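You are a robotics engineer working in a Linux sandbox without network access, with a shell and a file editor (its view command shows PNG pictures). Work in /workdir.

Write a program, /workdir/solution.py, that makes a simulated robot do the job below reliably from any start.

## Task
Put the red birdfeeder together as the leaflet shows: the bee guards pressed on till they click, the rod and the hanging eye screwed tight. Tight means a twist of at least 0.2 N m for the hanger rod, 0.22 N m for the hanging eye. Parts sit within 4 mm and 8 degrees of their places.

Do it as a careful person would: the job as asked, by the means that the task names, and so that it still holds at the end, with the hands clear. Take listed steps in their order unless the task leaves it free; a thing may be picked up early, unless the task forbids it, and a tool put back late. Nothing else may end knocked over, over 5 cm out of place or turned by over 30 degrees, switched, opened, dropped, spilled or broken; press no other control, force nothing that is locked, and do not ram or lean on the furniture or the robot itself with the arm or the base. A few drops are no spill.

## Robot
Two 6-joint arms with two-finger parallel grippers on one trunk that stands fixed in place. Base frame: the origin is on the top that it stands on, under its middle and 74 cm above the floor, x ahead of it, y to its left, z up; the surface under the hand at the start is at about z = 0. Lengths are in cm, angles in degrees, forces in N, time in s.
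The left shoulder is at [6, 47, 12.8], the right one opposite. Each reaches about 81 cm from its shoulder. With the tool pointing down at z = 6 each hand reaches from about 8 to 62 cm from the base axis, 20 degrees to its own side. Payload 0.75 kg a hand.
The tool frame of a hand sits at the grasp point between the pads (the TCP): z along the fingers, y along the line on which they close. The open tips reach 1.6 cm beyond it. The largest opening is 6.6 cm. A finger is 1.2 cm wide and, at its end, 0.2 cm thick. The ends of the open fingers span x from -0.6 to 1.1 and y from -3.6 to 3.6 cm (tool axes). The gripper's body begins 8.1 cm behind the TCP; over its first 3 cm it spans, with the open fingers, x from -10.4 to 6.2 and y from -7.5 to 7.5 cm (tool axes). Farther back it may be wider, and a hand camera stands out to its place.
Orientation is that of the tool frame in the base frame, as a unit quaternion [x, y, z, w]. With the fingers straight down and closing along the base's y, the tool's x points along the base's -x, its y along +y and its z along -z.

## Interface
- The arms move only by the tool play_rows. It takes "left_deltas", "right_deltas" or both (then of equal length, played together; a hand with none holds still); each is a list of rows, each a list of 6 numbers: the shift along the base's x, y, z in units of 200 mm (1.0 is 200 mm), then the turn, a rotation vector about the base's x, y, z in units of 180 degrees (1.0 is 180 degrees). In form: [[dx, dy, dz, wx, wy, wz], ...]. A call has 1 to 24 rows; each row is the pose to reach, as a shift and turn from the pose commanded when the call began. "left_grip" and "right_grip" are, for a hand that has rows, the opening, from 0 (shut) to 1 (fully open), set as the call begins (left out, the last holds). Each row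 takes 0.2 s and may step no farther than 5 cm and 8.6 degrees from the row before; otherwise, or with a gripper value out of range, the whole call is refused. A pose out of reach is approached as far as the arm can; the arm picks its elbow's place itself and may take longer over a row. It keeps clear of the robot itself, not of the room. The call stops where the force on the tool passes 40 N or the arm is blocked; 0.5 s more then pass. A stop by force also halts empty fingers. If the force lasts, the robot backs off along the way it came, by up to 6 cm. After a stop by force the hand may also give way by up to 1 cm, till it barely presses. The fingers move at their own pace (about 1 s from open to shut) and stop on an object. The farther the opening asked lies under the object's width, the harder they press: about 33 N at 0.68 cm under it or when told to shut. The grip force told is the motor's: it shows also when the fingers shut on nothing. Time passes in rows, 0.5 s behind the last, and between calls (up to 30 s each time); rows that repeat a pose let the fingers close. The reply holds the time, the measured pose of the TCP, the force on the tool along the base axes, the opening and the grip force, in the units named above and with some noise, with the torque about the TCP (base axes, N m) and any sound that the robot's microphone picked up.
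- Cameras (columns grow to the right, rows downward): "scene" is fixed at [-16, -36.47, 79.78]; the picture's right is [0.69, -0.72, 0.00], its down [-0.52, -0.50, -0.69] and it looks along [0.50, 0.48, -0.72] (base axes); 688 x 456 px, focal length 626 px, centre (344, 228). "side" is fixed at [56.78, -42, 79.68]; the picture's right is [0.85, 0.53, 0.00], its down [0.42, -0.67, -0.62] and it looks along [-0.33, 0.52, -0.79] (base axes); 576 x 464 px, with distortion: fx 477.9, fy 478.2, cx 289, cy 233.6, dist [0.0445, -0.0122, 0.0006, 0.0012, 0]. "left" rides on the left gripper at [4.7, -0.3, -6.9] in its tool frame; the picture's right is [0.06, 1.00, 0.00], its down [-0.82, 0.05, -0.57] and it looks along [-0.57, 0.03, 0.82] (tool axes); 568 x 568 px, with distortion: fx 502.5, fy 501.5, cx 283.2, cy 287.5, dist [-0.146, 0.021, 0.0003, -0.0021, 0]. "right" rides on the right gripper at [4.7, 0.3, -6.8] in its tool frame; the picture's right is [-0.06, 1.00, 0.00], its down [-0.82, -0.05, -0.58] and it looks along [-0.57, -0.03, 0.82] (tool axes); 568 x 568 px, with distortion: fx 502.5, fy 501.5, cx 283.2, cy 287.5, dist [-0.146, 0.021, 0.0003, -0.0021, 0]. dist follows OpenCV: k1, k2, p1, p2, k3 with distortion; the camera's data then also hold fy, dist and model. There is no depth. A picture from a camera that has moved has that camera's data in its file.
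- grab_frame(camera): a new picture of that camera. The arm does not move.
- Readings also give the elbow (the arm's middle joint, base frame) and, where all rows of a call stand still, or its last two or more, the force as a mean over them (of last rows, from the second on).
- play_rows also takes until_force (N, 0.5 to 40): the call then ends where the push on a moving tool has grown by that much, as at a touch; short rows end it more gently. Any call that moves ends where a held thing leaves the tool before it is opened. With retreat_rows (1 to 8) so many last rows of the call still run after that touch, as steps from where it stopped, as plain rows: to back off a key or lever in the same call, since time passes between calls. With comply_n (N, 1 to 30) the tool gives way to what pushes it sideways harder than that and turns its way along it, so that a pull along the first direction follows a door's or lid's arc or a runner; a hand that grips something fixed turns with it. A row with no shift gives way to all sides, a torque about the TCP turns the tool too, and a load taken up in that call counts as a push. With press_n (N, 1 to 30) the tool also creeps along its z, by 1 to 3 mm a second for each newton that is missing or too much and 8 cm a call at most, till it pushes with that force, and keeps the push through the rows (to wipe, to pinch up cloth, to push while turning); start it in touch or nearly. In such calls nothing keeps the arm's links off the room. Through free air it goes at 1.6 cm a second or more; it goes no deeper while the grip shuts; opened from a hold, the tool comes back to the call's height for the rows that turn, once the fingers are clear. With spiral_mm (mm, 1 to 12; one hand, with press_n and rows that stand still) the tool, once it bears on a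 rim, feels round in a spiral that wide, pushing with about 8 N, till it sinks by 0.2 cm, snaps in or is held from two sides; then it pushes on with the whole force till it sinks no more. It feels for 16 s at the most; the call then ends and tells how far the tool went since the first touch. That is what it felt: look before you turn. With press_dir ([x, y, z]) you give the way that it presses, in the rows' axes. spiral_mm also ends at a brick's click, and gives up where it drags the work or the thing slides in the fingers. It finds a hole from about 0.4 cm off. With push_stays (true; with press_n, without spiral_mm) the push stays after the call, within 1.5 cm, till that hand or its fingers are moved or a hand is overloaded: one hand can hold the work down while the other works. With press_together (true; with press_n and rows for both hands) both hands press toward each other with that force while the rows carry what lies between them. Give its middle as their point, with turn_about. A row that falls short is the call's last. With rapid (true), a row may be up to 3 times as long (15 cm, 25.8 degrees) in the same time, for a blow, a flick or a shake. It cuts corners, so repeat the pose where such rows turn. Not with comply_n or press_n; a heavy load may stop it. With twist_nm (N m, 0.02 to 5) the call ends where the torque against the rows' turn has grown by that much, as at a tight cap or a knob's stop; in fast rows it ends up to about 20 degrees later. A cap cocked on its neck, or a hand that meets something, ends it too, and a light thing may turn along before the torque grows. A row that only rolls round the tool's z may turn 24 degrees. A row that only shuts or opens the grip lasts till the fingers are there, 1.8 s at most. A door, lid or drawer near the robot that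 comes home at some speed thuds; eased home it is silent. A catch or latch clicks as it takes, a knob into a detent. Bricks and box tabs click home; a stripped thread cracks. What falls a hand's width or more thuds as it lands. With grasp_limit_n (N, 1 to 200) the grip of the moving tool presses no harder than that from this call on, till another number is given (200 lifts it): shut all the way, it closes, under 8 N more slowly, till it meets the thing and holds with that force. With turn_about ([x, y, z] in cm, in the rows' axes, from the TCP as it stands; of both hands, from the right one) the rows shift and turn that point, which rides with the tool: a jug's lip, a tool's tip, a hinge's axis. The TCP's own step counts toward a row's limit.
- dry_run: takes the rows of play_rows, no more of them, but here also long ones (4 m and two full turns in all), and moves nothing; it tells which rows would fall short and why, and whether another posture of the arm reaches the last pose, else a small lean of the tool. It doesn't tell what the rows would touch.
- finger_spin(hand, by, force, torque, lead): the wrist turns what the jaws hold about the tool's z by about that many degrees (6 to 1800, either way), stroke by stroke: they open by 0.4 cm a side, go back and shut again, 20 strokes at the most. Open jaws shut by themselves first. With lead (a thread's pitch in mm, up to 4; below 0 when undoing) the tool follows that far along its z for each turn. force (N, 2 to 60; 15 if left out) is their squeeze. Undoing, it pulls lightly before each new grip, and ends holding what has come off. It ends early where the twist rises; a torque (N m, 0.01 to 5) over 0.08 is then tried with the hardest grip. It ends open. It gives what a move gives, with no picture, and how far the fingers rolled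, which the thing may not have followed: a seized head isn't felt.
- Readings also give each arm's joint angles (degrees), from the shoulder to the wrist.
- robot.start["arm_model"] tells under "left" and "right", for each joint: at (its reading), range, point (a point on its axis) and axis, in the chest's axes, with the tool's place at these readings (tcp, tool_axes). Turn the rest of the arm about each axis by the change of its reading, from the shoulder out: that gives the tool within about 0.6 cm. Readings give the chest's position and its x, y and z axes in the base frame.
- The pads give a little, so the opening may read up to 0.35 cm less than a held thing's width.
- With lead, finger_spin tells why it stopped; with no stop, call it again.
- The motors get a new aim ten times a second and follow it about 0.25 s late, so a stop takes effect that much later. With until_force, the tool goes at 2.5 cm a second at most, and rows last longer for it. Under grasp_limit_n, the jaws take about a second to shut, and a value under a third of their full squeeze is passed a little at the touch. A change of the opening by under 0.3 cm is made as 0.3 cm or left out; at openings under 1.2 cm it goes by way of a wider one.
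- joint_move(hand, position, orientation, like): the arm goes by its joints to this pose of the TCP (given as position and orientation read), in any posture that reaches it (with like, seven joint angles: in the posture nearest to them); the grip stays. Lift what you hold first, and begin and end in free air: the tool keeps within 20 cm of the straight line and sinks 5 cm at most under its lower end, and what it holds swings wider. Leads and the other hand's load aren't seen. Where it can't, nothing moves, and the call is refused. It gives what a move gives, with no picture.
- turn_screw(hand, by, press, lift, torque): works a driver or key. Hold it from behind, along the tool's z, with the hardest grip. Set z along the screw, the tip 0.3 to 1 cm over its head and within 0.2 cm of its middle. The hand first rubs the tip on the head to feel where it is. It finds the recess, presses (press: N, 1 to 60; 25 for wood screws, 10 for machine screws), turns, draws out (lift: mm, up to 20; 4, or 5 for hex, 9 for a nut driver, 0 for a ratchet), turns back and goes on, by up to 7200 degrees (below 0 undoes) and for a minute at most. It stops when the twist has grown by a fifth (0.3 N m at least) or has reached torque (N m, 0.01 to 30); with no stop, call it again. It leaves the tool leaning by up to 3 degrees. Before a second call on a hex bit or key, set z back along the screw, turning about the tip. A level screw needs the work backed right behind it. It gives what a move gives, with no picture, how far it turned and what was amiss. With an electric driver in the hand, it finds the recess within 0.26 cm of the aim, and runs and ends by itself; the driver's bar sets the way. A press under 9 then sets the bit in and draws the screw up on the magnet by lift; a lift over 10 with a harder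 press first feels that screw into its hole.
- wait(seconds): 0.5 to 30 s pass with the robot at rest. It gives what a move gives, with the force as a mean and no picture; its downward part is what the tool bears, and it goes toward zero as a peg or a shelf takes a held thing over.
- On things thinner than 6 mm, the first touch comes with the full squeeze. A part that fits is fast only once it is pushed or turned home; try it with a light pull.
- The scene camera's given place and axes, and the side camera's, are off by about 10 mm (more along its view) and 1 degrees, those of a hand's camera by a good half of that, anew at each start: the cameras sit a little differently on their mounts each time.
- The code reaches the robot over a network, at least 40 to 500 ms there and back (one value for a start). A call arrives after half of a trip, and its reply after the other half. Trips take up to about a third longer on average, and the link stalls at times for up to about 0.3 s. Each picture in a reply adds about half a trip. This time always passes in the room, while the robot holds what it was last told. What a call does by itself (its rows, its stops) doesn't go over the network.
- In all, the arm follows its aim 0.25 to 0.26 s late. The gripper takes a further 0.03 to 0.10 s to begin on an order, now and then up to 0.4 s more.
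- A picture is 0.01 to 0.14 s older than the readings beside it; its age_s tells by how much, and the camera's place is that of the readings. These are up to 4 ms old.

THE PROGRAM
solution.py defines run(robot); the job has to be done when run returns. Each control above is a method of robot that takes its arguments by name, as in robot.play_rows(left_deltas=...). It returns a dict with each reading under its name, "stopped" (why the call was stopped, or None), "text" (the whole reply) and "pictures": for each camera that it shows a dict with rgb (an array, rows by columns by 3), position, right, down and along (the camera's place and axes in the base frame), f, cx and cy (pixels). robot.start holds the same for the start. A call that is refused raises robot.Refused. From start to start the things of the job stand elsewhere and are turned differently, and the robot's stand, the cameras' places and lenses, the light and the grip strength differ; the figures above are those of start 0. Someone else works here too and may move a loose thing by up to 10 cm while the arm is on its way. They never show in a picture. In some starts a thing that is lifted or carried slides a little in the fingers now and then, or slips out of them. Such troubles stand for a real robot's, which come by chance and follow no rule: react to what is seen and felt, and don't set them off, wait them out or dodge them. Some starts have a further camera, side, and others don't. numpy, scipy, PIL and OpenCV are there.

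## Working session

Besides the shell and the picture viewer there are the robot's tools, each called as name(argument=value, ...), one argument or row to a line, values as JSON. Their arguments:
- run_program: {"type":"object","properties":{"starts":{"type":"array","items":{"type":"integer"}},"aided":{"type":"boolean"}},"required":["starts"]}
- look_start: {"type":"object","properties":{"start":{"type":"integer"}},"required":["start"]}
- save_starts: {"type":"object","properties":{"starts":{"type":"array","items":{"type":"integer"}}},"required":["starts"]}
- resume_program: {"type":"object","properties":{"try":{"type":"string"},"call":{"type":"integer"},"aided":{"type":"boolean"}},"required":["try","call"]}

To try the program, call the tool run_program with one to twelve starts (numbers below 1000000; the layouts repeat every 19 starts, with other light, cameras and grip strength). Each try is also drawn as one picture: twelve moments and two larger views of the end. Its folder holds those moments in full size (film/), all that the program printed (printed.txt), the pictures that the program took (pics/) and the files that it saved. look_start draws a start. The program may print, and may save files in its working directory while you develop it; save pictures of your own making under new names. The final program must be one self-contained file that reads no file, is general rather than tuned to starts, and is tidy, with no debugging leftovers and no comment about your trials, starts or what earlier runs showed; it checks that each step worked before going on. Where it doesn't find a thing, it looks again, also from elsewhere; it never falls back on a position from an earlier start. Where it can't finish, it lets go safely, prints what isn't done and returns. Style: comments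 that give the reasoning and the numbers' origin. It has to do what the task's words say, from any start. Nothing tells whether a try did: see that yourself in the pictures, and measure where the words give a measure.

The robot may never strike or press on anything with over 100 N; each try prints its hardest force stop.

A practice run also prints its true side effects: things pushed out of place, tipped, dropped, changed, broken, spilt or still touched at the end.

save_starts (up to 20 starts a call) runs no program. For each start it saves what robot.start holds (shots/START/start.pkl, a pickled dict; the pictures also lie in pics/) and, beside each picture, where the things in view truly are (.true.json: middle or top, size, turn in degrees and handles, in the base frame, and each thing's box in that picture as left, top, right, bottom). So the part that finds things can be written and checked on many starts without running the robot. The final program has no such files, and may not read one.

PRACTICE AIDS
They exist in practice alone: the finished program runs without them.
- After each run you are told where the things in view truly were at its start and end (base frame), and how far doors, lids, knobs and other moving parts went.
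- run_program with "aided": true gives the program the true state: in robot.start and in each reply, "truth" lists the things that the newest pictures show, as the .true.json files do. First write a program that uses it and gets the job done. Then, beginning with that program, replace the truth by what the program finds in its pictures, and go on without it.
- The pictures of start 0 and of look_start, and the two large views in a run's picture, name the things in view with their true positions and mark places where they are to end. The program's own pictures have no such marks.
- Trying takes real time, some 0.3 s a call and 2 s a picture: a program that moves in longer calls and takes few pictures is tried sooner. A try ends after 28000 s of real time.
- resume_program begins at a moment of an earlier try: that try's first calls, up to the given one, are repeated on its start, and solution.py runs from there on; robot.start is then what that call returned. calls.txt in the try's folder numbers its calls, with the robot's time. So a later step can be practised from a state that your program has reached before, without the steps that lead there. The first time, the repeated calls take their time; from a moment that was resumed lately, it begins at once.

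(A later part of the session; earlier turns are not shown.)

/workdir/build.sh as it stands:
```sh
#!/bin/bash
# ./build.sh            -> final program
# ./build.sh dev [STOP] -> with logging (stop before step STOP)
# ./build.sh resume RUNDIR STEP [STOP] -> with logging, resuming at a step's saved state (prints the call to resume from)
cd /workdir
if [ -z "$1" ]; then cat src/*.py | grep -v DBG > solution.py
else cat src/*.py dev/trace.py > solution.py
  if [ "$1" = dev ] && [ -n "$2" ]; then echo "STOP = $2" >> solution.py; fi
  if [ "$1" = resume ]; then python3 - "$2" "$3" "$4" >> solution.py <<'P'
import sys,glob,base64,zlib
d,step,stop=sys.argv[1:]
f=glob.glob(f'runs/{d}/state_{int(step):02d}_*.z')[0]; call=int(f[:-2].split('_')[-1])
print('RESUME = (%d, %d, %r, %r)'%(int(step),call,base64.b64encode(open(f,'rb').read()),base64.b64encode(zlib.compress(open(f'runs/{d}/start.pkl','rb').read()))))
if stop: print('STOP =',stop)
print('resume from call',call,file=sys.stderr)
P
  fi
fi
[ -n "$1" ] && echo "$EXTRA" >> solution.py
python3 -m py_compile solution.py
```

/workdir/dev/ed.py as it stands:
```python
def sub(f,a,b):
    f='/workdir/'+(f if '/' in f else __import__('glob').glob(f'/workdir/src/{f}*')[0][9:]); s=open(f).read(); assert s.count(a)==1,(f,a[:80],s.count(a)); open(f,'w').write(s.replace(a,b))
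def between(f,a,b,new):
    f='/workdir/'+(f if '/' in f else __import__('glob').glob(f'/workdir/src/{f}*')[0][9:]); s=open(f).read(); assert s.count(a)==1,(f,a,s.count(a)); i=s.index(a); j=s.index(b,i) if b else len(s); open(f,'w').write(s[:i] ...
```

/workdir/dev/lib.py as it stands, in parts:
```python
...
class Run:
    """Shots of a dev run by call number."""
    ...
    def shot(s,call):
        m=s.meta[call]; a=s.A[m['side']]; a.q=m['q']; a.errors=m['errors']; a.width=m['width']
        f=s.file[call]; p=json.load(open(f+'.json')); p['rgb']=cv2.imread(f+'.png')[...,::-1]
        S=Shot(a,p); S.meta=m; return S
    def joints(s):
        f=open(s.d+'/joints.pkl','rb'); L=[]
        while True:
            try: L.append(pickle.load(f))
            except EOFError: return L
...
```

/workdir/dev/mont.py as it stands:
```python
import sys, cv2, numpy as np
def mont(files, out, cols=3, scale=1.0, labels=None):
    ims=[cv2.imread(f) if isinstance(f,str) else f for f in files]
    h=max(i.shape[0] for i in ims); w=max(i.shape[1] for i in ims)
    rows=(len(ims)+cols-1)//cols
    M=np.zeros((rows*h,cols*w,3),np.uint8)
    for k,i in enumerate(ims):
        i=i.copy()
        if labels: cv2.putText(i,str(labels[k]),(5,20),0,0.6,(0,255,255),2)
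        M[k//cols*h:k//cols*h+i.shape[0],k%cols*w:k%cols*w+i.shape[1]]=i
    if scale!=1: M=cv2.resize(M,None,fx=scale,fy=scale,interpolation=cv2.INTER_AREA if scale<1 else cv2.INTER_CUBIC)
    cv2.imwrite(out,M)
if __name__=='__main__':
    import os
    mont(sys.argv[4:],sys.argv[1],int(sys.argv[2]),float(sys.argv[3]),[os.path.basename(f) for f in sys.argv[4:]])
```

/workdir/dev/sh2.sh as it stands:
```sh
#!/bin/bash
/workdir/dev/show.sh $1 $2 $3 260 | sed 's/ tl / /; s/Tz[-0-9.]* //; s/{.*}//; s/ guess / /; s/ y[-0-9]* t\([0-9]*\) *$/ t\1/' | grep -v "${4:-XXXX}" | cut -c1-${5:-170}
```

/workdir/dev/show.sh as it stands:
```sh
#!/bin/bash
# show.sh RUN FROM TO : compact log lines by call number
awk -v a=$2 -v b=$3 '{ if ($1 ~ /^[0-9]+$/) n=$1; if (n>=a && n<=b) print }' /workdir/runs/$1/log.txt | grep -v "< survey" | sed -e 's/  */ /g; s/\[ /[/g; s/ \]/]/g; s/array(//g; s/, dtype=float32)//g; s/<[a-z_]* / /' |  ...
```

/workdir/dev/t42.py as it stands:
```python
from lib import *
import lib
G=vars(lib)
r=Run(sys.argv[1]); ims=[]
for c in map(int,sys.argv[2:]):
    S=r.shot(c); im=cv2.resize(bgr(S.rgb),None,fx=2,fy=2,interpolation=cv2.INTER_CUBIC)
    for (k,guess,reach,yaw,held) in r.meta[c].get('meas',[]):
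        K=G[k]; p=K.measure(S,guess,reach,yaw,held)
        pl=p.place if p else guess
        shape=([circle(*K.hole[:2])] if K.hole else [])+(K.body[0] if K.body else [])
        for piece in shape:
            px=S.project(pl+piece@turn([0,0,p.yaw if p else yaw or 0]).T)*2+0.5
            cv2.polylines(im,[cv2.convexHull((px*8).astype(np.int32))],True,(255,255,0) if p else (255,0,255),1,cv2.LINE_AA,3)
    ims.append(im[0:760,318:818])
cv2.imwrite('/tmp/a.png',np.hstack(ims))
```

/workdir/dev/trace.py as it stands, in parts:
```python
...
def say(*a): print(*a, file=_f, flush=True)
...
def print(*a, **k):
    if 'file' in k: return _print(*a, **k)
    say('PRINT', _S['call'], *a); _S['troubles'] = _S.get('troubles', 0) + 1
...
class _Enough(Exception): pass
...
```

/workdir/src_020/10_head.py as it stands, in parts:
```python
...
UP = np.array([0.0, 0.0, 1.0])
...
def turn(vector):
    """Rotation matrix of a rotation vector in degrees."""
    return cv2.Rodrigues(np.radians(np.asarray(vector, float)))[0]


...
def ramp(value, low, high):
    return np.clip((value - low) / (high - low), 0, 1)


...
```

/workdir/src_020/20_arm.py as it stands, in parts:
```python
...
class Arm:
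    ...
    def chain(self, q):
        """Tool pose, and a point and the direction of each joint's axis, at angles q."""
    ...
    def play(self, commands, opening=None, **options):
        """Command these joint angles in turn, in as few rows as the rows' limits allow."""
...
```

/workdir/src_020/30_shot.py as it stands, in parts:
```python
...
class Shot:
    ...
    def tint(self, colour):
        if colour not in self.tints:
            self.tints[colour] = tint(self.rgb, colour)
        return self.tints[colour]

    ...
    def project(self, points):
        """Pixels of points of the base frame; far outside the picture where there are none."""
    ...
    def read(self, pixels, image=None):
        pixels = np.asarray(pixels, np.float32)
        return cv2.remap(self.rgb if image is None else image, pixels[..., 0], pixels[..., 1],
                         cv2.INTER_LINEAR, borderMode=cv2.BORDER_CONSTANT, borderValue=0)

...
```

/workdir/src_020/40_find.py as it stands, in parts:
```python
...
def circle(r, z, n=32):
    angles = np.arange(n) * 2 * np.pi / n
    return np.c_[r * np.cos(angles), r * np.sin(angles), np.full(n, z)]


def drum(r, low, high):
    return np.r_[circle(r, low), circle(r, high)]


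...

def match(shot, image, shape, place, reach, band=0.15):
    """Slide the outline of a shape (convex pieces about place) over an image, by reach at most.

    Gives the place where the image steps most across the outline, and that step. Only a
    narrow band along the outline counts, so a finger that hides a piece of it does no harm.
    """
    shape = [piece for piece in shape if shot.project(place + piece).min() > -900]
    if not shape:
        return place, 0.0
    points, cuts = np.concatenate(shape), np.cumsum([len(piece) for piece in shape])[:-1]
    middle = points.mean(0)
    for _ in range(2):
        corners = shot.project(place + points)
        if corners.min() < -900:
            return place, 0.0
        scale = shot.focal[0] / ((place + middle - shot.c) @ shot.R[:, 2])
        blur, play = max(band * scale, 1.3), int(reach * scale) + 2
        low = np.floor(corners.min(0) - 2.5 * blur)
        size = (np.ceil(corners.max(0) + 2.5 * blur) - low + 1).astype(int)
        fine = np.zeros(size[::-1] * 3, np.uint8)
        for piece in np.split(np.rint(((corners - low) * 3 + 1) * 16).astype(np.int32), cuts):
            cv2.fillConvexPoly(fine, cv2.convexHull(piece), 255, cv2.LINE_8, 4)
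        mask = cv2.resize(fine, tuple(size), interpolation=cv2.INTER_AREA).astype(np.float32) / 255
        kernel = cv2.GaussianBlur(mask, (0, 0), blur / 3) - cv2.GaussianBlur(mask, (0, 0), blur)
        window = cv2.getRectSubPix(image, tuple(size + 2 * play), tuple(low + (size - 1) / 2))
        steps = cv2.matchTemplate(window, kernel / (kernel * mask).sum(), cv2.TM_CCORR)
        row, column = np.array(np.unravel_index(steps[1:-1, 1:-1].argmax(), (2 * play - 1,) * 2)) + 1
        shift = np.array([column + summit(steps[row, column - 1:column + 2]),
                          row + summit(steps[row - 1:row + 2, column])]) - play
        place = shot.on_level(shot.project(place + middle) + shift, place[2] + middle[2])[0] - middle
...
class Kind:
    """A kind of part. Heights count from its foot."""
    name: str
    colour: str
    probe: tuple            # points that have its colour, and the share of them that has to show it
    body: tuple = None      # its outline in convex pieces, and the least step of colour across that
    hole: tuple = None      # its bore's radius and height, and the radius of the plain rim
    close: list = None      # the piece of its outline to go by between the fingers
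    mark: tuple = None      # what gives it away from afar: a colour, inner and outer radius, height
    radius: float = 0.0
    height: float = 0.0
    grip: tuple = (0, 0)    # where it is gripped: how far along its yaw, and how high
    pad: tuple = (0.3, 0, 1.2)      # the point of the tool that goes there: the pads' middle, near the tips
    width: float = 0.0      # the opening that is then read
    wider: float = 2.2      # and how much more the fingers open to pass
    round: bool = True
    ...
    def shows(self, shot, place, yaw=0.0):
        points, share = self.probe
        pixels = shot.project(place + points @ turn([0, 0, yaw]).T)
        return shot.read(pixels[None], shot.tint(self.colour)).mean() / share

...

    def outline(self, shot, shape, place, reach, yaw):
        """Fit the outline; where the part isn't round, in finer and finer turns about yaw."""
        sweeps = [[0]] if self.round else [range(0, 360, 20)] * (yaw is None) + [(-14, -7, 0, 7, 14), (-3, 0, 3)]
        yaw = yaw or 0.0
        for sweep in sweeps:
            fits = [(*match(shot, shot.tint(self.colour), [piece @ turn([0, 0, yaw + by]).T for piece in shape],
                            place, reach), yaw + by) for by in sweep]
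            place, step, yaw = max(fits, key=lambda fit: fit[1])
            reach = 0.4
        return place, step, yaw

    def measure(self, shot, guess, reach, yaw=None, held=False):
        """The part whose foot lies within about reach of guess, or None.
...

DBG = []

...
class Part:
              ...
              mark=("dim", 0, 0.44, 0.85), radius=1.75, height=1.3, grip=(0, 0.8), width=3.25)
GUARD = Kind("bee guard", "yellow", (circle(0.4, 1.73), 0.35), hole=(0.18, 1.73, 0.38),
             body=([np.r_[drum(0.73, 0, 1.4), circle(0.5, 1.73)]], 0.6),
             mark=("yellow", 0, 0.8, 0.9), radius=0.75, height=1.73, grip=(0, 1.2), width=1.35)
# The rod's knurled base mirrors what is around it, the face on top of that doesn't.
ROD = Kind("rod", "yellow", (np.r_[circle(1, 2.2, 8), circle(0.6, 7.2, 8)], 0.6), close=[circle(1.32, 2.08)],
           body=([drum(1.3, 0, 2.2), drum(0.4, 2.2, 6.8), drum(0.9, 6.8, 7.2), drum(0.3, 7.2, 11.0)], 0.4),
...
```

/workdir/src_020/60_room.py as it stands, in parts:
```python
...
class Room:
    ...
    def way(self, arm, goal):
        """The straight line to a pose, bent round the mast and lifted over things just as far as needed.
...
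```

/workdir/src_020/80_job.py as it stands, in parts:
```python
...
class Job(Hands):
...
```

View /tmp/a.png

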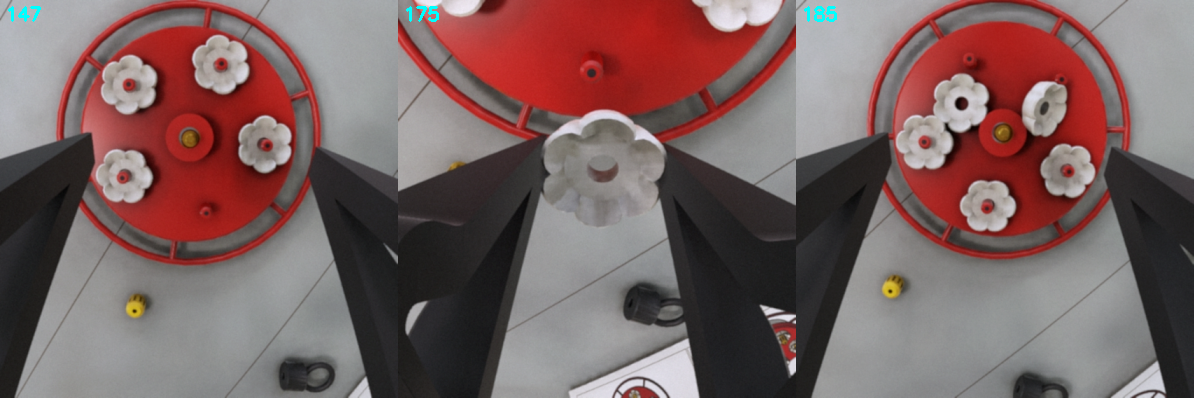

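```bash
cd /workdir; cat > dev/replay.py <<'E'
# usage: replay.py RUN FROMCALL TOCALL [split calls..] -> EXTRA text replaying the logged joint rows after call FROM
from lib import *
r=Run(sys.argv[1]); a,b=int(sys.argv[2]),int(sys.argv[3]); split=[int(x) for x in sys.argv[4:]]
log={int(l.split()[0]):l for l in open(r.d+'/log.txt') if l.startswith('  ') and l.split()[0].isdigit()}
J=[(j['call'],j['side'],j['who'],j['c0'].tolist(),j['rows'].tolist(),float(log[j['call']].split(' w')[-1].split()[0]) if j['who'].startswith('grip') else None) for j in r.joints() if a<j['call']<=b]
print('''
def _st(): say('   TRUTH', *['%%s%%s t%%d y%%d'%%(t['name'][-6:-4], np.array(t['centre']), t['tilt'], t['yaw']) for t in _S['truth'] if ('feeder' in t['name'] or 'dish' in t['name'] or 'guard' in t['name']) and t['centre'][2] > 2])
def _go(self, *a):
    for call, side, who, c0, rows, w in %r:
        arm = self.arms[side == 'right']; arm.command = np.array(c0); arm.load = None
        for part in ([[x] for x in rows] if call in %r else [rows]):
            arm.play(np.array(part), w); _st()
    raise _Enough()
Job.fit_on_peg = Job.press_guard = Job.screw_on = Job.fit_moat = Job.fit_eye = _go
'''%(J,split))
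E
cd dev; python3 replay.py 020_start38 180 184 > /tmp/x; cd ..; EXTRA="$(cat /tmp/x)" ./build.sh resume 020_start38 7
```

```text
resume from call 147
```

resume_program(
  try="020_start38",
  call=180,
  aided=true,
)

```text
start 38: the program ran to its end; ended at 307 s after 4 calls; force stops 0; side effects: none; picture: runs/021_start38/film.png
truly, at the start (base frame, cm): nectar dish middle [28.1, 19.8, 3.4], turned -5.0 degrees; feeder cover middle [35.0, 43.7, 1.5], turned 90.0 degrees; feeder flower middle [19.9, 4.1, 0.7], turned -107.0 degrees; feeder flower middle [53.5, -11.8, 0.7], turned -121.0 degrees; feeder flower middle [40.1, -12.5, 0.7], turned -47.0 degrees; feeder flower middle [46.6, -3.1, 0.7], turned -19.0 degrees; feeder flower middle [38.8, -5.3, 0.7], turned -101.0 degrees; ant moat middle [51.4, 45.4, 1.3], turned 118.0 degrees; bee guard middle [31.4, 5.7, 0.9], turned -106.0 degrees; bee guard middle [18.1, -3.0, 0.9], turned -1.0 degrees; bee guard middle [26.8, -13.6, 0.9], turned -170.0 degrees; bee guard middle [42.7, -19.5, 0.9], turned 169.0 degrees; bee guard middle [32.5, -10.8, 0.9], turned -152.0 degrees; hanger rod middle [46.8, 28.6, 5.5], turned 54.0 degrees; hanging eye middle [39.7, 3.8, 1.2], turned 116.0 degrees; foam sieve middle [24.0, -28.0, 1.4], turned -90.0 degrees
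truly, at the end (base frame, cm): nectar dish middle [27.5, 19.9, 3.4], turned -6.0 degrees; feeder cover middle [27.4, 19.9, 4.1], turned 44.0 degrees; feeder flower middle [22.4, 20.7, 4.5], turned -95.0 degrees; feeder flower middle [25.0, 15.5, 4.5], turned -3.0 degrees; feeder flower middle [30.8, 16.3, 4.5], turned -19.0 degrees; feeder flower middle [26.7, 24.8, 4.5], turned -20.0 degrees; feeder flower middle [31.8, 22.1, 4.5], turned -87.0 degrees; ant moat middle [51.4, 45.4, 1.3], turned 118.0 degrees; bee guard middle [31.4, 5.7, 0.9], turned -106.0 degrees; bee guard middle [18.1, -3.0, 0.9], turned -1.0 degrees; bee guard middle [26.8, -13.6, 0.9], turned -170.0 degrees; bee guard middle [42.7, -19.5, 0.9], turned 169.0 degrees; bee guard middle [32.5, -10.8, 0.9], turned -152.0 degrees; hanger rod middle [46.8, 28.6, 5.5], turned 54.0 degrees; hanging eye middle [48.5, 7.9, 1.2], turned 116.0 degrees; juicer base middle [34.0, -58.0, 7.6], turned -90.0 degrees
```

```bash
cd /workdir; cat runs/021_start38/log.txt | cut -c1-260
```

```text
STEP 7 _go call 147 clock 0
  148 302 l persist<run [31.17 16.54  5.7 ] tl [-0.6  2.1] y-46 F [-1.6  1.   5.2] Tz-0.03 w3.27  
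   TRUTH r [27.5 19.9  3.4] t0 y-5  c[27.4 20.   4.1] t0 y46 fl[22.4 20.6  4.5] t0 y-93 fl[25.3 15.5  4.5] t0 y0 fl[31.  16.6  4.5] t2 y-17 fl[26.5 24.9  4.5] t0 y-17 fl[31.8 22.4  4.5] t0 y-85
  149 303 l persist<run [31.21 16.73  5.45] tl [-0.8  2.6] y-45 F [-0.4  0.8  2.3] Tz-0.01 w5.46  
   TRUTH r [27.5 19.9  3.4] t0 y-6  c[27.4 19.8  4.1] t0 y44 fl[22.4 20.7  4.5] t0 y-95 fl[25.1 15.5  4.5] t0 y-3 fl[30.8 16.3  4.5] t0 y-19 fl[26.7 24.8  4.5] t0 y-20 fl[31.8 22.   4.5] t0 y-87
  150 305 l persist<run [31.15 16.2  10.7 ] tl [-0.7  2. ] y-45 F [ 0.8 -0.7 -2.7] Tz0.03 w5.46  
   TRUTH r [27.5 19.9  3.4] t0 y-6  c[27.4 19.9  4.1] t0 y44 fl[22.4 20.7  4.5] t0 y-95 fl[25.  15.5  4.5] t0 y-3 fl[30.8 16.3  4.5] t0 y-19 fl[26.7 24.8  4.5] t0 y-20 fl[31.8 22.1  4.5] t0 y-87
  151 307 l persist<run [28.53 19.41 18.79] tl [-16.2  16.2] y-45 F [-2.2  2.  -2. ] Tz0.01 w5.46  
   TRUTH r [27.5 19.9  3.4] t0 y-6  c[27.4 19.9  4.1] t0 y44 fl[22.4 20.7  4.5] t0 y-95 fl[25.  15.5  4.5] t0 y-3 fl[30.8 16.3  4.5] t0 y-19 fl[26.7 24.8  4.5] t0 y-20 fl[31.8 22.1  4.5] t0 y-87
PRINT ENOUGH
END 151 306.8
```

```bash
cd /workdir; grep -h "heard" runs/020_start*/log.txt | grep -v "push<press_guard" | cut -c1-40,130-400 | head -20; grep -A1 "^  18[1-4] " runs/020_start38/log.txt | cut -c1-330 | grep "^  1"; sed -n 181,187p runs/020_start38/calls.txt; ls runs/020_start38/film; cat runs/020_start38/printed.txt | head
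```

```text
  181 302 l sink<lower [31.16 16.51  5.68] tl [-0.5  2.1] y-46 F [-0.5  0.6  5.3] Tz0.00 w3.27 foot [31.03 16.71  3.84] T[31.  16.5  3.8] y-17 t2 
  182 303 l grip<release [31.21 16.68  5.46] tl [-0.8  2.6] y-45 F [-0.6  1.1  2.2] Tz-0.03 w5.46 foot [31.08 16.9   3.63] T[30.8 16.2  3.8] y-20 t0 
  183 305 l release<fit_on_peg [31.13 16.22 10.7 ] tl [-0.8  2.1] y-45 F [-0.5 -1.3 -2.6] Tz0.03 w5.46  
  184 307 l travel<regard [28.53 19.39 18.79] tl [-16.1  16.4] y-45 F [-3.2  2.6 -1.9] Tz0.00 w6.57  
181 302.0 s play_rows
182 303.4 s play_rows
183 304.8 s play_rows
184 307.0 s play_rows
185 307.3 s grab_frame
186 308.5 s play_rows
187 309.5 s play_rows
00_0s.png
01_40s.png
02_93s.png
03_152s.png
04_212s.png
05_301s.png
06_415s.png
07_577s.png
08_751s.png
09_928s.png
10_1085s.png
11_1232s.png
```

```bash
cd /workdir; sed -i "s/if j\['who'\].startswith('grip') else None/if j['who'].startswith('grip') else 6.6 if 'regard' in j['who'] else None/" dev/replay.py; cd dev; python3 replay.py 020_start38 180 184 | sed 's/    raise _Enough()/    arm.look(); arm.grip(6.6); _st(); raise _Enough()/' > /tmp/x; cd ..; EXTRA="$(cat /tmp/x)" ./build.sh resume 020_start38 7
```

```text
resume from call 147
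```

resume_program(
  try="020_start38",
  call=180,
  aided=true,
)

```text
start 38: the program ran to its end; ended at 309 s after 6 calls; force stops 0; side effects: none; picture: runs/022_start38/film.png
truly, at the start (base frame, cm): nectar dish middle [28.1, 19.8, 3.4], turned -5.0 degrees; feeder cover middle [35.0, 43.7, 1.5], turned 90.0 degrees; feeder flower middle [19.9, 4.1, 0.7], turned -107.0 degrees; feeder flower middle [53.5, -11.8, 0.7], turned -121.0 degrees; feeder flower middle [40.1, -12.5, 0.7], turned -47.0 degrees; feeder flower middle [46.6, -3.1, 0.7], turned -19.0 degrees; feeder flower middle [38.8, -5.3, 0.7], turned -101.0 degrees; ant moat middle [51.4, 45.4, 1.3], turned 118.0 degrees; bee guard middle [31.4, 5.7, 0.9], turned -106.0 degrees; bee guard middle [18.1, -3.0, 0.9], turned -1.0 degrees; bee guard middle [26.8, -13.6, 0.9], turned -170.0 degrees; bee guard middle [42.7, -19.5, 0.9], turned 169.0 degrees; bee guard middle [32.5, -10.8, 0.9], turned -152.0 degrees; hanger rod middle [46.8, 28.6, 5.5], turned 54.0 degrees; hanging eye middle [39.7, 3.8, 1.2], turned 116.0 degrees; foam sieve middle [24.0, -28.0, 1.4], turned -90.0 degrees
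truly, at the end (base frame, cm): nectar dish middle [27.5, 19.9, 3.4], turned -6.0 degrees; feeder cover middle [27.4, 19.8, 4.1], turned 44.0 degrees; feeder flower middle [22.4, 20.7, 4.5], turned -95.0 degrees; feeder flower middle [25.1, 15.5, 4.5], turned -2.0 degrees; feeder flower middle [30.9, 16.3, 4.5], turned -19.0 degrees; feeder flower middle [26.7, 24.8, 4.5], turned -19.0 degrees; feeder flower middle [31.8, 22.1, 4.5], turned -87.0 degrees; ant moat middle [51.4, 45.4, 1.3], turned 118.0 degrees; bee guard middle [31.4, 5.7, 0.9], turned -106.0 degrees; bee guard middle [18.1, -3.0, 0.9], turned -1.0 degrees; bee guard middle [26.8, -13.6, 0.9], turned -170.0 degrees; bee guard middle [42.7, -19.5, 0.9], turned 169.0 degrees; bee guard middle [32.5, -10.8, 0.9], turned -152.0 degrees; hanger rod middle [46.8, 28.6, 5.5], turned 54.0 degrees; hanging eye middle [48.5, 7.9, 1.2], turned 116.0 degrees; juicer base middle [34.0, -58.0, 7.6], turned -90.0 degrees
```

```bash
cd /workdir; cat runs/022_start38/log.txt | grep TRUTH | cut -c1-260
```

```text
   TRUTH r [27.5 19.9  3.4] t0 y-5  c[27.4 20.   4.1] t0 y46 fl[22.4 20.6  4.5] t0 y-93 fl[25.3 15.5  4.5] t0 y0 fl[31.  16.6  4.5] t2 y-17 fl[26.5 24.9  4.5] t0 y-18 fl[31.8 22.3  4.5] t0 y-85
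   TRUTH r [27.5 19.9  3.4] t0 y-6  c[27.4 19.8  4.1] t0 y44 fl[22.4 20.7  4.5] t0 y-95 fl[25.1 15.5  4.5] t0 y-2 fl[30.9 16.3  4.5] t0 y-19 fl[26.7 24.8  4.5] t0 y-19 fl[31.8 22.1  4.5] t0 y-87
   TRUTH r [27.5 19.9  3.4] t0 y-6  c[27.4 19.8  4.1] t0 y44 fl[22.4 20.7  4.5] t0 y-95 fl[25.1 15.5  4.5] t0 y-2 fl[30.9 16.3  4.5] t0 y-19 fl[26.7 24.8  4.5] t0 y-19 fl[31.8 22.1  4.5] t0 y-87
   TRUTH r [27.5 19.9  3.4] t0 y-6  c[27.4 19.8  4.1] t0 y44 fl[22.4 20.7  4.5] t0 y-95 fl[25.1 15.5  4.5] t0 y-2 fl[30.9 16.3  4.5] t0 y-19 fl[26.7 24.8  4.5] t0 y-19 fl[31.8 22.1  4.5] t0 y-87
   TRUTH r [27.5 19.9  3.4] t0 y-6  c[27.4 19.8  4.1] t0 y44 fl[22.4 20.7  4.5] t0 y-95 fl[25.1 15.5  4.5] t0 y-2 fl[30.9 16.3  4.5] t0 y-19 fl[26.7 24.8  4.5] t0 y-19 fl[31.8 22.1  4.5] t0 y-87
```

```bash
cd /workdir; f(){ echo "== $1"; dev/sh2.sh 020_start$1 $2 $3 "$4" 165 | grep -v "^ MEAS.*regard\|^> \(sight\|recover\)"; }; f 31 495 501 " aim \|approach"; f 31 528 532 " aim \|approach";  f 35 275 278 " aim "; f 36 211 214 " aim "; f 36 236 239 " aim "; f 36 251 253 " aim "; f 40 370 373 " aim "; f 35 138 141 " aim "
```

```text
== 31
 496 704 r sink [41.95 -20.88 2.1] [-5. -29.4] y80 F [0.6 -0.3 1.2] w5.36 stops so far: 1, the hardest at 40 N
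 497 706 r grip [41.93 -20.91 2.05] [-5. -29.4] y80 F [0.4 1.9 3.1] w3.20 stops so far: 1, the hardest at 40 N
 MEAS 498 pick eye held [41.67 -22.19 -0.] -> [0. -0.] yaw 80/80 body:0.37 probe:2.24 T[41.3 -22.5 0.] t90
 499 708 r lift [41.93 -20.89 3.75] [-5.4 -29.7] y80 F [-0.1 0.4 -2.4] w0.00 foot [41.62 -22.21 1.68] T[41.5 -21.9 -0.3] y171 t90 stops so far: 1, the hardest at 40 
PRINT 499 Trouble: the eye didn't come along.
 500 709 r grip [41.95 -20.88 3.75] [-5.2 -29.6] y80 F [0.2 0.5 -0.5] w0.00 foot [41.65 -22.2 1.68] T[41.3 -21.8 0.] y171 t90 stops so far: 1, the hardest at 40 N
 501 710 r grip [41.97 -20.85 3.72] [-5.2 -29.5] y80 F [3.4 2.5 0.5] w2.20 stops so far: 1, the hardest at 40 N
== 31
 528 750 l grip [23.65 -3.57 1.79] [-0.4 0.5] y-75 F [-1.5 2.5 1.2] w2.36 stops so far: 1, the hardest at 40 N
 MEAS 529 pick eye held [23.68 -3.82 -0.] -> [0.05 -0.01] yaw 105/105 body:0.60 probe:1.77 T[23.5 -4. 0.] t0
 530 751 l lift [23.72 -3.81 3.63] [-0.5 0.] y-75 F [0.8 -2.4 -1.7] w2.36 foot [23.76 -4.03 1.86] T[23.6 -4.2 1.9] y105 t0 stops so far: 1, the hardest at 40 N
 531 754 l travel [36.17 6.77 19.57] [0.1 0.4] y-45 F [4.2 -5.7 1.5] w2.36 foot [36.33 6.63 17.8] T[36.3 6.2 17.3] y134 t2 stops so far: 1, the hardest at 40 N
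 MEAS 532 sight eye held [36.37 6.56 17.8] -> [-0.23 0.17] yaw 135/135 body:0.52 probe:1.76 T[36.3 6.2 17.3] t2
PRINT 532 Trouble: the eye has moved in the fingers.
== 35
 276 378 r lift [44.06 -17.83 4.1] [13.1 7.3] y29 F [0.2 -0.2 -2.] w1.36 foot [44.21 -17.82 1.5] T[44.7 -17.7 1.5] t0
 277 382 r travel [27.14 8.7 10.8] [4.1 15.3] y75 F [-0.8 -0.4 0.8] w1.36 foot [27.25 8.85 8.2] T[27.6 8.7 8.2] t0
 MEAS 278 sight bee guard held [27.15 8.78 8.2] -> None held:0.25 T[27.6 8.7 8.2] t0
PRINT 278 Trouble: the bee guard has moved in the fingers.
== 36
 211 304 r lift [48.5 -6.74 3.48] [-0.1 14.5] y-90 F [1. -0.1 -1.7] w1.36 foot [48.45 -6.04 1.21] T[48.2 -6. 1.3] t1
 213 314 r travel [24.54 10.48 10.3] [11.1 11.3] y-136 F [2. 8.8 0.5] w1.36 foot [25.03 11.04 8.05] T[24.7 11. 8.1] t1
 MEAS 214 sight bee guard held [25.02 10.91 8.09] -> None held:0.22 T[24.7 11. 8.2] t1
PRINT 214 Trouble: the bee guard has moved in the fingers.
== 36
 236 351 r lift [41.1 -10.04 3.87] [-14.3 7.2] y-30 F [2.6 1.3 -1.5] w1.40 foot [40.39 -9.72 1.62] T[40.1 -9.6 1.7] t1
 238 360 r travel [24.41 10.31 10.11] [10.9 11.4] y-136 F [-0.9 -4.5 -2.] w1.40 foot [24.91 10.89 7.86] T[24.6 10.8 8.] t1
 MEAS 239 sight bee guard held [24.88 10.74 7.87] -> None held:0.21 T[24.6 10.8 8.] t1
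PRINT 239 Trouble: the bee guard has moved in the fingers.
== 36
 251 384 l travel [12.63 -13.39 6.74] [0.1 -15.1] y-90 F [-1. 5.6 -1.5] w6.59 
 MEAS 253 pick bee guard [12.61 -14.65 -0.] -> None body:0.00 T[16.3 -19.7 0.] t0
PRINT 253 Trouble: the bee guard isn't where it was.
== 40
 371 511 l lift [50.11 29.77 6.9] [-0.1 1.1] y-76 F [0.6 0. -2.9] w0.76 foot [49.97 30.38 1.79] T[50.5 30.2 1.8] t1
 372 514 l travel [34.16 14.98 13.64] [0.1 -0.3] y-45 F [0.5 -1.4 -0.4] w0.76 foot [33.8 15.32 8.51] T[34.6 15.3 8.6] t0
 MEAS 373 sight rod held [33.77 15.33 8.48] -> [0.29 -0.26] body:0.51 probe:1.39 T[34.6 15.4 8.5] t0
PRINT 373 Trouble: the rod has moved in the fingers.
== 35
 139 208 r lift [17.64 -18.46 4.39] [3.9 15.8] y75 F [0.1 0.1 -1.9] w3.31 foot [17.79 -18.25 2.19] T[18.2 -18.4 2.2] t1
 140 212 r travel [28.52 8.37 8.86] [7.6 12.] y60 F [-1.3 -5.1 -0.3] w3.31 foot [28.7 8.45 6.65] T[28.9 8.3 6.7] t2
 MEAS 141 sight flower held [28.62 8.49 6.66] -> [-0.04 0.03] held:0.48 T[29. 8.4 6.7] t2
 MEAS 141 sight peg [27.9 8.37 -0.] -> None hole:0.64,0.62 T[32.2 5.2 0.] t0
PRINT 141 Trouble: the peg isn't where it was.
```

```bash
cd /workdir/dev; grep "MEAS 3\(6[0-9]\|70\) " ../runs/020_start40/log.txt | cut -c1-170; python3 t42.py 020_start35 141 278; cp /tmp/a.png /tmp/b.png; python3 t42.py 020_start36 214; cp /tmp/a.png /tmp/c.png; python3 t42.py 020_start40 370 373; python3 -c "
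import cv2,numpy as np
cv2.imwrite('/tmp/a.png',cv2.resize(np.hstack([cv2.imread('/tmp/%s.png'%k) for k in 'bca']),None,fx=.64,fy=.64,interpolation=3))"
```

```text
  MEAS 361 pick<fetch rod  guess [50.01 30.06 -0.  ] -> [0.02 0.01]  body:0.85 probe:1.63 T[50.5 30.4  0. ] y114 t0
  MEAS 370 pick<fetch rod held guess [50.03 30.07 -0.  ] -> [-0.19  0.3 ]  body:0.46 probe:1.03 T[50.4 30.2  0. ] y117 t1
```

View /tmp/a.png

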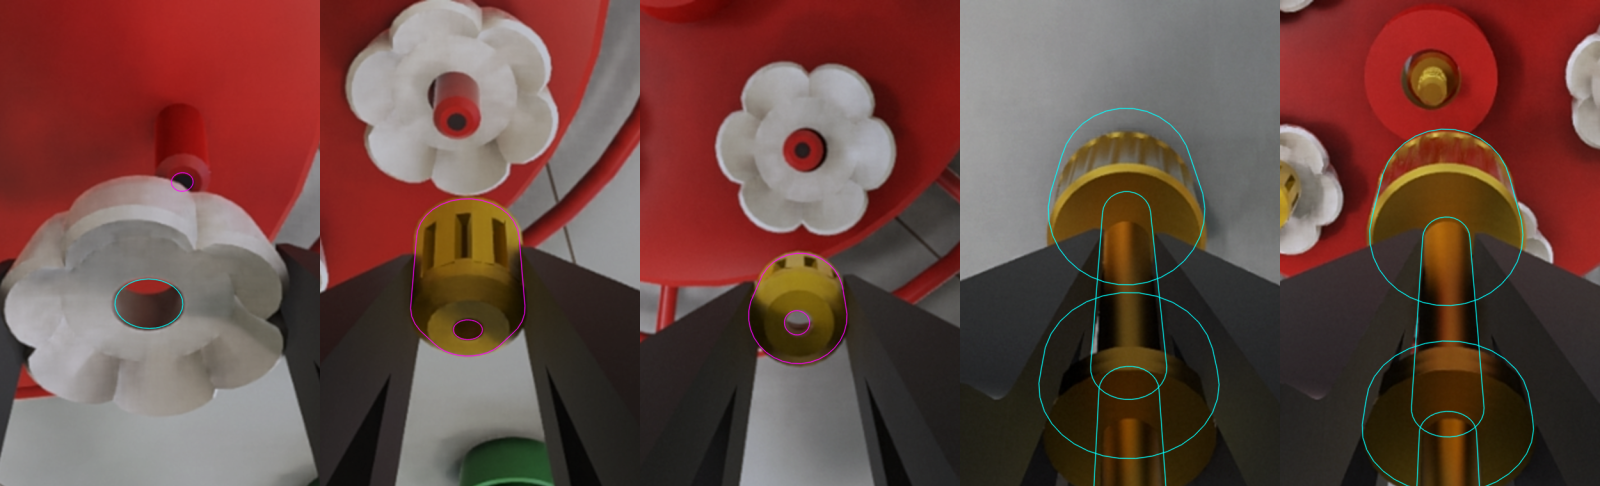

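```bash
cd /workdir/dev; python3 - <<'E'
from ed import *
sub('40','def match(shot, image, shape, place, reach, band=0.15):','def match(shot, image, shape, place, reach, band=0.15, nested=False):')
sub('40','''    narrow band along the outline counts, so a finger that hides a piece of it does no harm.
''','''    narrow band along the outline counts, so a finger that hides a piece of it does no harm.
    Of nested pieces, each is a step further in than the one before.
''')
sub('40','''        for piece in np.split(np.rint(((corners - low) * 3 + 1) * 16).astype(np.int32), cuts):
            cv2.fillConvexPoly(fine, cv2.convexHull(piece), 255, cv2.LINE_8, 4)''','''        for k, piece in enumerate(np.split(np.rint(((corners - low) * 3 + 1) * 16).astype(np.int32), cuts), 1):
            cv2.fillConvexPoly(fine, cv2.convexHull(piece), 255 * k / len(shape) if nested else 255, cv2.LINE_8, 4)''')
E
cat > t46.py <<'E'
from lib import *
import lib
G=vars(lib)
R={}
for n in range(31,41):
    r=Run(f'020_start{n}')
    for c,m in r.meta.items():
        for (k,guess,reach,yaw,held) in m.get('meas',[]):
            if not held or k not in ('GUARD','ROD','KNURL'): continue
            K=G[k]; S=r.shot(c); T=S.tool[1]
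            p=K.measure(S,guess,reach,yaw,True); st=[d[2] for d in DBG if d[1] in('held','body')][-1]; DBG.clear()
            if k=='GUARD': q,s2=match(S,S.tint('yellow'),K.body[0],guess,reach)
            else: q,s2=match(S,S.tint('yellow'),[drum(1.3,0,2.08),circle(1.32,2.08)],guess,reach,nested=True)
            a=(p.place-guess)@T if p else np.full(3,np.nan); b=(q-guess)@T
            R.setdefault((k,m['tag'][:5]),[]).append([n,c,*a[:2],st,*b[:2],s2,*(b-a)[:2]])
for k,v in R.items():
    v=np.array(v); print(k,len(v)); print(' mean',np.nanmean(v[:,2:],0),'\n sd  ',np.nanstd(v[:,2:],0),'\n min ',np.nanmin(v[:,2:],0),'\n max ',np.nanmax(v[:,2:],0))
    for x in v:
        if not np.abs(x[-2:]).max()<0.12: print('   ',x)
E
OMP_NUM_THREADS=1 python3 t46.py
```

```text
('GUARD', 'pick<') 54
 mean [-0.02  0.    0.76 -0.03  0.    0.79 -0.01 -0.  ] 
 sd   [0.03 0.08 0.15 0.03 0.08 0.06 0.02 0.01] 
 min  [-0.09 -0.27  0.32 -0.08 -0.25  0.66 -0.05 -0.03] 
 max  [0.12 0.17 0.96 0.08 0.17 0.9  0.05 0.02]
('GUARD', 'sight') 48
 mean [ 0.   -0.    0.73  0.   -0.    0.8   0.    0.  ] 
 sd   [0.03 0.02 0.18 0.02 0.01 0.06 0.02 0.01] 
 min  [-0.06 -0.04  0.21 -0.04 -0.03  0.65 -0.03 -0.04] 
 max  [0.09 0.03 0.92 0.06 0.03 0.89 0.04 0.03]
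    [ 35.   278.      nan    nan   0.25   0.02  -0.     0.83    nan    nan]
    [ 36.   214.      nan    nan   0.22   0.01   0.     0.85    nan    nan]
    [ 36.   239.      nan    nan   0.21  -0.    -0.     0.85    nan    nan]
('ROD', 'pick<') 12
 mean [-0.04 -0.04  0.5  -0.06 -0.04  0.63 -0.03  0.  ] 
 sd   [0.13 0.07 0.03 0.06 0.07 0.04 0.12 0.01] 
 min  [-0.19 -0.19  0.45 -0.18 -0.19  0.57 -0.44 -0.01] 
 max  [0.34 0.1  0.56 0.02 0.09 0.7  0.03 0.03]
    [ 40.   370.     0.34  -0.12   0.46  -0.1   -0.08   0.57  -0.44   0.03]
('ROD', 'sight') 14
 mean [ 0.01  0.03  0.5   0.    0.03  0.56 -0.   -0.  ] 
 sd   [0.12 0.03 0.05 0.12 0.03 0.08 0.01 0.01] 
 min  [-0.39 -0.02  0.42 -0.38 -0.01  0.41 -0.02 -0.01] 
 max  [0.09 0.14 0.61 0.08 0.13 0.7  0.02 0.01]
('KNURL', 'regri') 68
 mean [-0.05  0.02  0.77 -0.03  0.01  0.77  0.01 -0.  ] 
 sd   [0.13 0.09 0.05 0.13 0.09 0.06 0.   0.  ] 
 min  [-0.37 -0.3   0.6  -0.36 -0.3   0.62  0.01 -0.01] 
 max  [0.6  0.27 0.84 0.61 0.27 0.87 0.02 0.  ]
```

```bash
cd /workdir/dev; python3 - <<'E'
from ed import *
between('40','    def outline(self','DBG = []','''    def outline(self, shot, place, reach, yaw, close=False):
        """Fit the outline; where the part isn't round, in finer and finer turns about yaw."""
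        sweeps = [[0]] if self.round else [range(0, 360, 20)] * (yaw is None) + [(-14, -7, 0, 7, 14), (-3, 0, 3)]
        shape, yaw = self.close if close else self.body[0], yaw or 0.0
        for sweep in sweeps:
            fits = [(*match(shot, shot.tint(self.colour), [piece @ turn([0, 0, yaw + by]).T for piece in shape],
                            place, reach, nested=close), yaw + by) for by in sweep]
            place, step, yaw = max(fits, key=lambda fit: fit[1])
            reach = 0.4
        return place, step, yaw

    def measure(self, shot, guess, reach, yaw=None, held=False):
        """The part whose foot lies within about reach of guess, or None.

        The fingers hide much of a held part's outline and shade it, and its hole shows
        whatever lies below, so less is asked of it.
        """
        place, fit, strict = np.array(guess, float), 1.0, 0.4 if held else 1.0
        if held and self.hole and not self.close:
            r, z, rim = self.hole
            own = np.median(shot.read(shot.project(place + circle(rim, z))[None])[0], 0)
            unlike = ramp(np.abs(shot.rgb - own).max(-1) / own.max(), 0.05, 0.25)
            place, step = match(shot, unlike, [circle(r, z)], place, reach, band=0.06)
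            DBG.append((self.name, 'held', step))
            return Part(self, place) if step > 0.2 else None
        if self.body:
            place, fit, yaw = self.outline(shot, place, reach, yaw, held and bool(self.close))
            DBG.append((self.name, 'body', fit))
            if fit < strict * self.body[1]:
                return None
            reach = 0.25
        if self.hole and not held:
            r, z, rim = self.hole
            place, step = match(shot, shot.tint("dim"), [circle(r, z)], place, reach, band=min(0.12, r * 0.6))
            around = shot.project(place + circle(rim, z))[None]
            light, finger = 1 - shot.read(around, shot.tint("dim")), shot.read(around, shot.tint("black")).mean() > 0.5
            DBG.append((self.name, 'hole', step / max(np.median(light), 0.01), light.min() / max(np.median(light), 0.01)))
            if step < 0.33 * np.median(light) or light.min() < 0.7 * np.median(light) or finger:
                return None
        DBG.append((self.name, 'probe', self.shows(shot, place, yaw or 0.0)))
        return Part(self, place, yaw or 0.0, fit) if self.shows(shot, place, yaw or 0.0) > strict else None

''')
sub('40','# the piece of its outline to go by between the fingers','# the nested outlines to go by between the fingers')
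sub('40','''GUARD = Kind("bee guard", "yellow", (circle(0.4, 1.73), 0.35), hole=(0.18, 1.73, 0.38),
             body=([np.r_[drum(0.73, 0, 1.4), circle(0.5, 1.73)]], 0.6),''','''GUARD_BODY = [np.r_[drum(0.73, 0, 1.4), circle(0.5, 1.73)]]
GUARD = Kind("bee guard", "yellow", (circle(0.4, 1.73), 0.35), hole=(0.18, 1.73, 0.38), body=(GUARD_BODY, 0.6), close=GUARD_BODY,''')
sub('40','close=[circle(1.32, 2.08)],','close=[drum(1.3, 0, 2.08), circle(1.32, 2.08)],')
E
cat > t47.py <<'E'
import re,glob,numpy as np
R={}
for f in glob.glob('/workdir/runs/020_*/log.txt'):
    for l in open(f):
        m=re.match(r'\s*MEAS (\d+) (\w+)<\S+ (.*?) +guess .*-> (None|\[.*?\])(.*)',l)
        if m:
            for k,v in re.findall(r'(\w+):([-\d.,]+)',m[5]):
                for i,x in enumerate(v.split(',')): R.setdefault((m[3],m[2],k+str(i)),[]).append(float(x))
for k in sorted(R):
    v=np.sort(R[k]); 
    if 'probe' in k[2] and v[0]>1.5: continue
    print(*k,len(v),v[:3],np.median(v).round(2))
E
python3 t47.py
cat > t48.py <<'E'
from lib import *
rows=[]
for n in range(31,41):
    r=Run(f'020_start{n}')
    for j in r.joints():
        if j['who'].startswith('travel') and not j['stopped']:
            a=r.A[j['side']]; p,R,P,A=a.chain(j['q1']); way=np.r_[[j['c0']],j['rows']]
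            # direction of last motion through a play operator
            tr=np.zeros(6)
            for u,v in zip(way,way[1:]): tr=np.clip(tr+(v-u)/np.array([.3,.6,.5,.15,.15,.2]),-1,1)
            tau=lambda x:np.cross(x-P,-UP)*A
            f=[tau(x).sum(1) for x in (P[2],P[4],p)]
            rows.append((n,j['side'],j['c1']-j['q1'],tr,np.array(f)))
for k in (0,1,2,3,4):
    y=np.array([x[2][k] for x in rows]); t=np.array([x[3][k] for x in rows]); F=np.array([x[4][:,k] for x in rows])
    g={0:F[:,2]*0,1:(F[:,0]+F[:,1]+0.5*F[:,2])/100,2:(F[:,1]+0.5*F[:,2])/50,3:F[:,2]/10,4:F[:,2]/10}[k]
    N=np.array([x[0]*2+(x[1]=='left') for x in rows]); D=(N[:,None]==np.unique(N))*1.
    for name,X in (('t',[t,t*0+1]),('t,g',[t,g,t*0+1]),('t,t|g|,g',[t,t*abs(g),g,t*0+1])):
        X=np.array(X).T; b=np.linalg.lstsq(X,y,rcond=None)[0]; X2=np.c_[X,D*t[:,None],D*g[:,None]]; b2=np.linalg.lstsq(X2,y,rcond=None)[0]
        print('J%d'%(k+1),name,b,'sd %.2f'%(y-X@b).std(),'per-start sd %.2f'%(y-X2@b2).std(),'g range',np.percentile(g,[2,98]))
E
python3 t48.py
```

```text
bee guard pick body0 57 [0. 0. 0.] 0.95
bee guard pick hole0 54 [0.61 0.65 0.66] 0.78
bee guard pick hole1 54 [0.93 0.93 0.93] 0.98
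bee guard press_guard body0 45 [0.89 0.89 0.89] 0.92
bee guard press_guard hole0 45 [0.68 0.7  0.72] 0.79
bee guard press_guard hole1 45 [0.91 0.93 0.93] 0.97
bee guard held pick held0 54 [0.32 0.41 0.43] 0.82
bee guard held sight held0 48 [0.21 0.22 0.25] 0.8
cover pick hole0 11 [0.57 0.6  0.6 ] 0.62
cover pick hole1 11 [0.85 0.86 0.88] 0.93
cover held pick held0 11 [0.62 0.62 0.68] 0.74
cover held sight held0 10 [0.46 0.57 0.59] 0.65
eye pick body0 21 [0.52 0.53 0.55] 0.59
eye held pick body0 21 [0.34 0.35 0.36] 0.45
eye held regrip body0 63 [0.2  0.36 0.36] 0.83
eye held regrip probe0 63 [0.95 1.67 1.67] 1.74
eye held sight body0 10 [0.52 0.58 0.59] 0.62
flower pick hole0 54 [0.02 0.5  0.51] 0.64
flower pick hole1 54 [0.83 0.85 0.88] 0.94
flower pick probe0 53 [1.11 1.11 1.11] 1.11
flower held pick held0 53 [0.42 0.5  0.53] 0.72
flower held sight held0 52 [0.34 0.36 0.42] 0.66
moat pick body0 10 [0.82 0.86 0.88] 0.9
moat pick hole0 10 [0.63 0.69 0.7 ] 0.71
moat pick hole1 10 [0.89 0.9  0.91] 0.94
moat held pick held0 10 [0.57 0.81 0.83] 0.84
moat held sight held0 9 [0.66 0.71 0.76] 0.79
peg sight hole0 97 [0.44 0.5  0.5 ] 0.59
peg sight hole1 97 [0.62 0.8  0.81] 0.92
post inspect body0 10 [0.6  0.61 0.61] 0.63
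post pick body0 3 [0.66 0.66 0.69] 0.66
post sight body0 10 [0.44 0.49 0.57] 0.6
post held pick body0 3 [0.6  0.63 0.66] 0.63
rod pick body0 12 [0.83 0.85 0.85] 0.86
rod held pick body0 12 [0.45 0.46 0.47] 0.5
rod held pick probe0 12 [1.03 1.24 1.32] 1.38
rod held regrip body0 68 [0.6  0.62 0.63] 0.78
rod held regrip probe0 68 [1.44 1.45 1.45] 1.66
rod held sight body0 14 [0.42 0.42 0.43] 0.5
rod held sight probe0 14 [1.18 1.19 1.23] 1.37
rod's tip sight body0 9 [0.95 0.95 0.95] 0.96
rod's top sight body0 9 [0.57 0.58 0.58] 0.61
stud inspect body0 120 [0.61 0.62 0.62] 0.75
stud sight body0 12 [0.66 0.67 0.68] 0.72
J1 t [ 0.21 -0.01] sd 0.18 per-start sd 0.17 g range [0. 0.]
J1 t,g [ 0.21  0.   -0.01] sd 0.18 per-start sd 0.17 g range [0. 0.]
J1 t,t|g|,g [ 0.21  0.    0.   -0.01] sd 0.18 per-start sd 0.17 g range [0. 0.]
J2 t [ 0.47 -0.81] sd 0.37 per-start sd 0.31 g range [0.25 1.11]
J2 t,g [ 0.53 -0.89 -0.18] sd 0.32 per-start sd 0.31 g range [0.25 1.11]
J2 t,t|g|,g [ 0.3   0.33 -0.95 -0.16] sd 0.31 per-start sd 0.30 g range [0.25 1.11]
J3 t [ 0.44 -0.62] sd 0.49 per-start sd 0.47 g range [0.78 0.95]
J3 t,g [ 0.44 -1.14  0.37] sd 0.49 per-start sd 0.47 g range [0.78 0.95]
J3 t,t|g|,g [ 1.93 -1.73 -1.02  0.27] sd 0.48 per-start sd 0.47 g range [0.78 0.95]
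J4 t [0.1  0.01] sd 0.18 per-start sd 0.17 g range [-0.24  0.31]
J4 t,g [ 0.09 -0.22  0.01] sd 0.18 per-start sd 0.17 g range [-0.24  0.31]
J4 t,t|g|,g [ 0.07  0.27 -0.11  0.02] sd 0.17 per-start sd 0.17 g range [-0.24  0.31]
J5 t [ 0.13 -0.  ] sd 0.38 per-start sd 0.36 g range [-0.84  0.58]
J5 t,g [ 0.1  -0.16 -0.03] sd 0.38 per-start sd 0.36 g range [-0.84  0.58]
J5 t,t|g|,g [ 0.08  0.12 -0.1  -0.03] sd 0.38 per-start sd 0.36 g range [-0.84  0.58]
```

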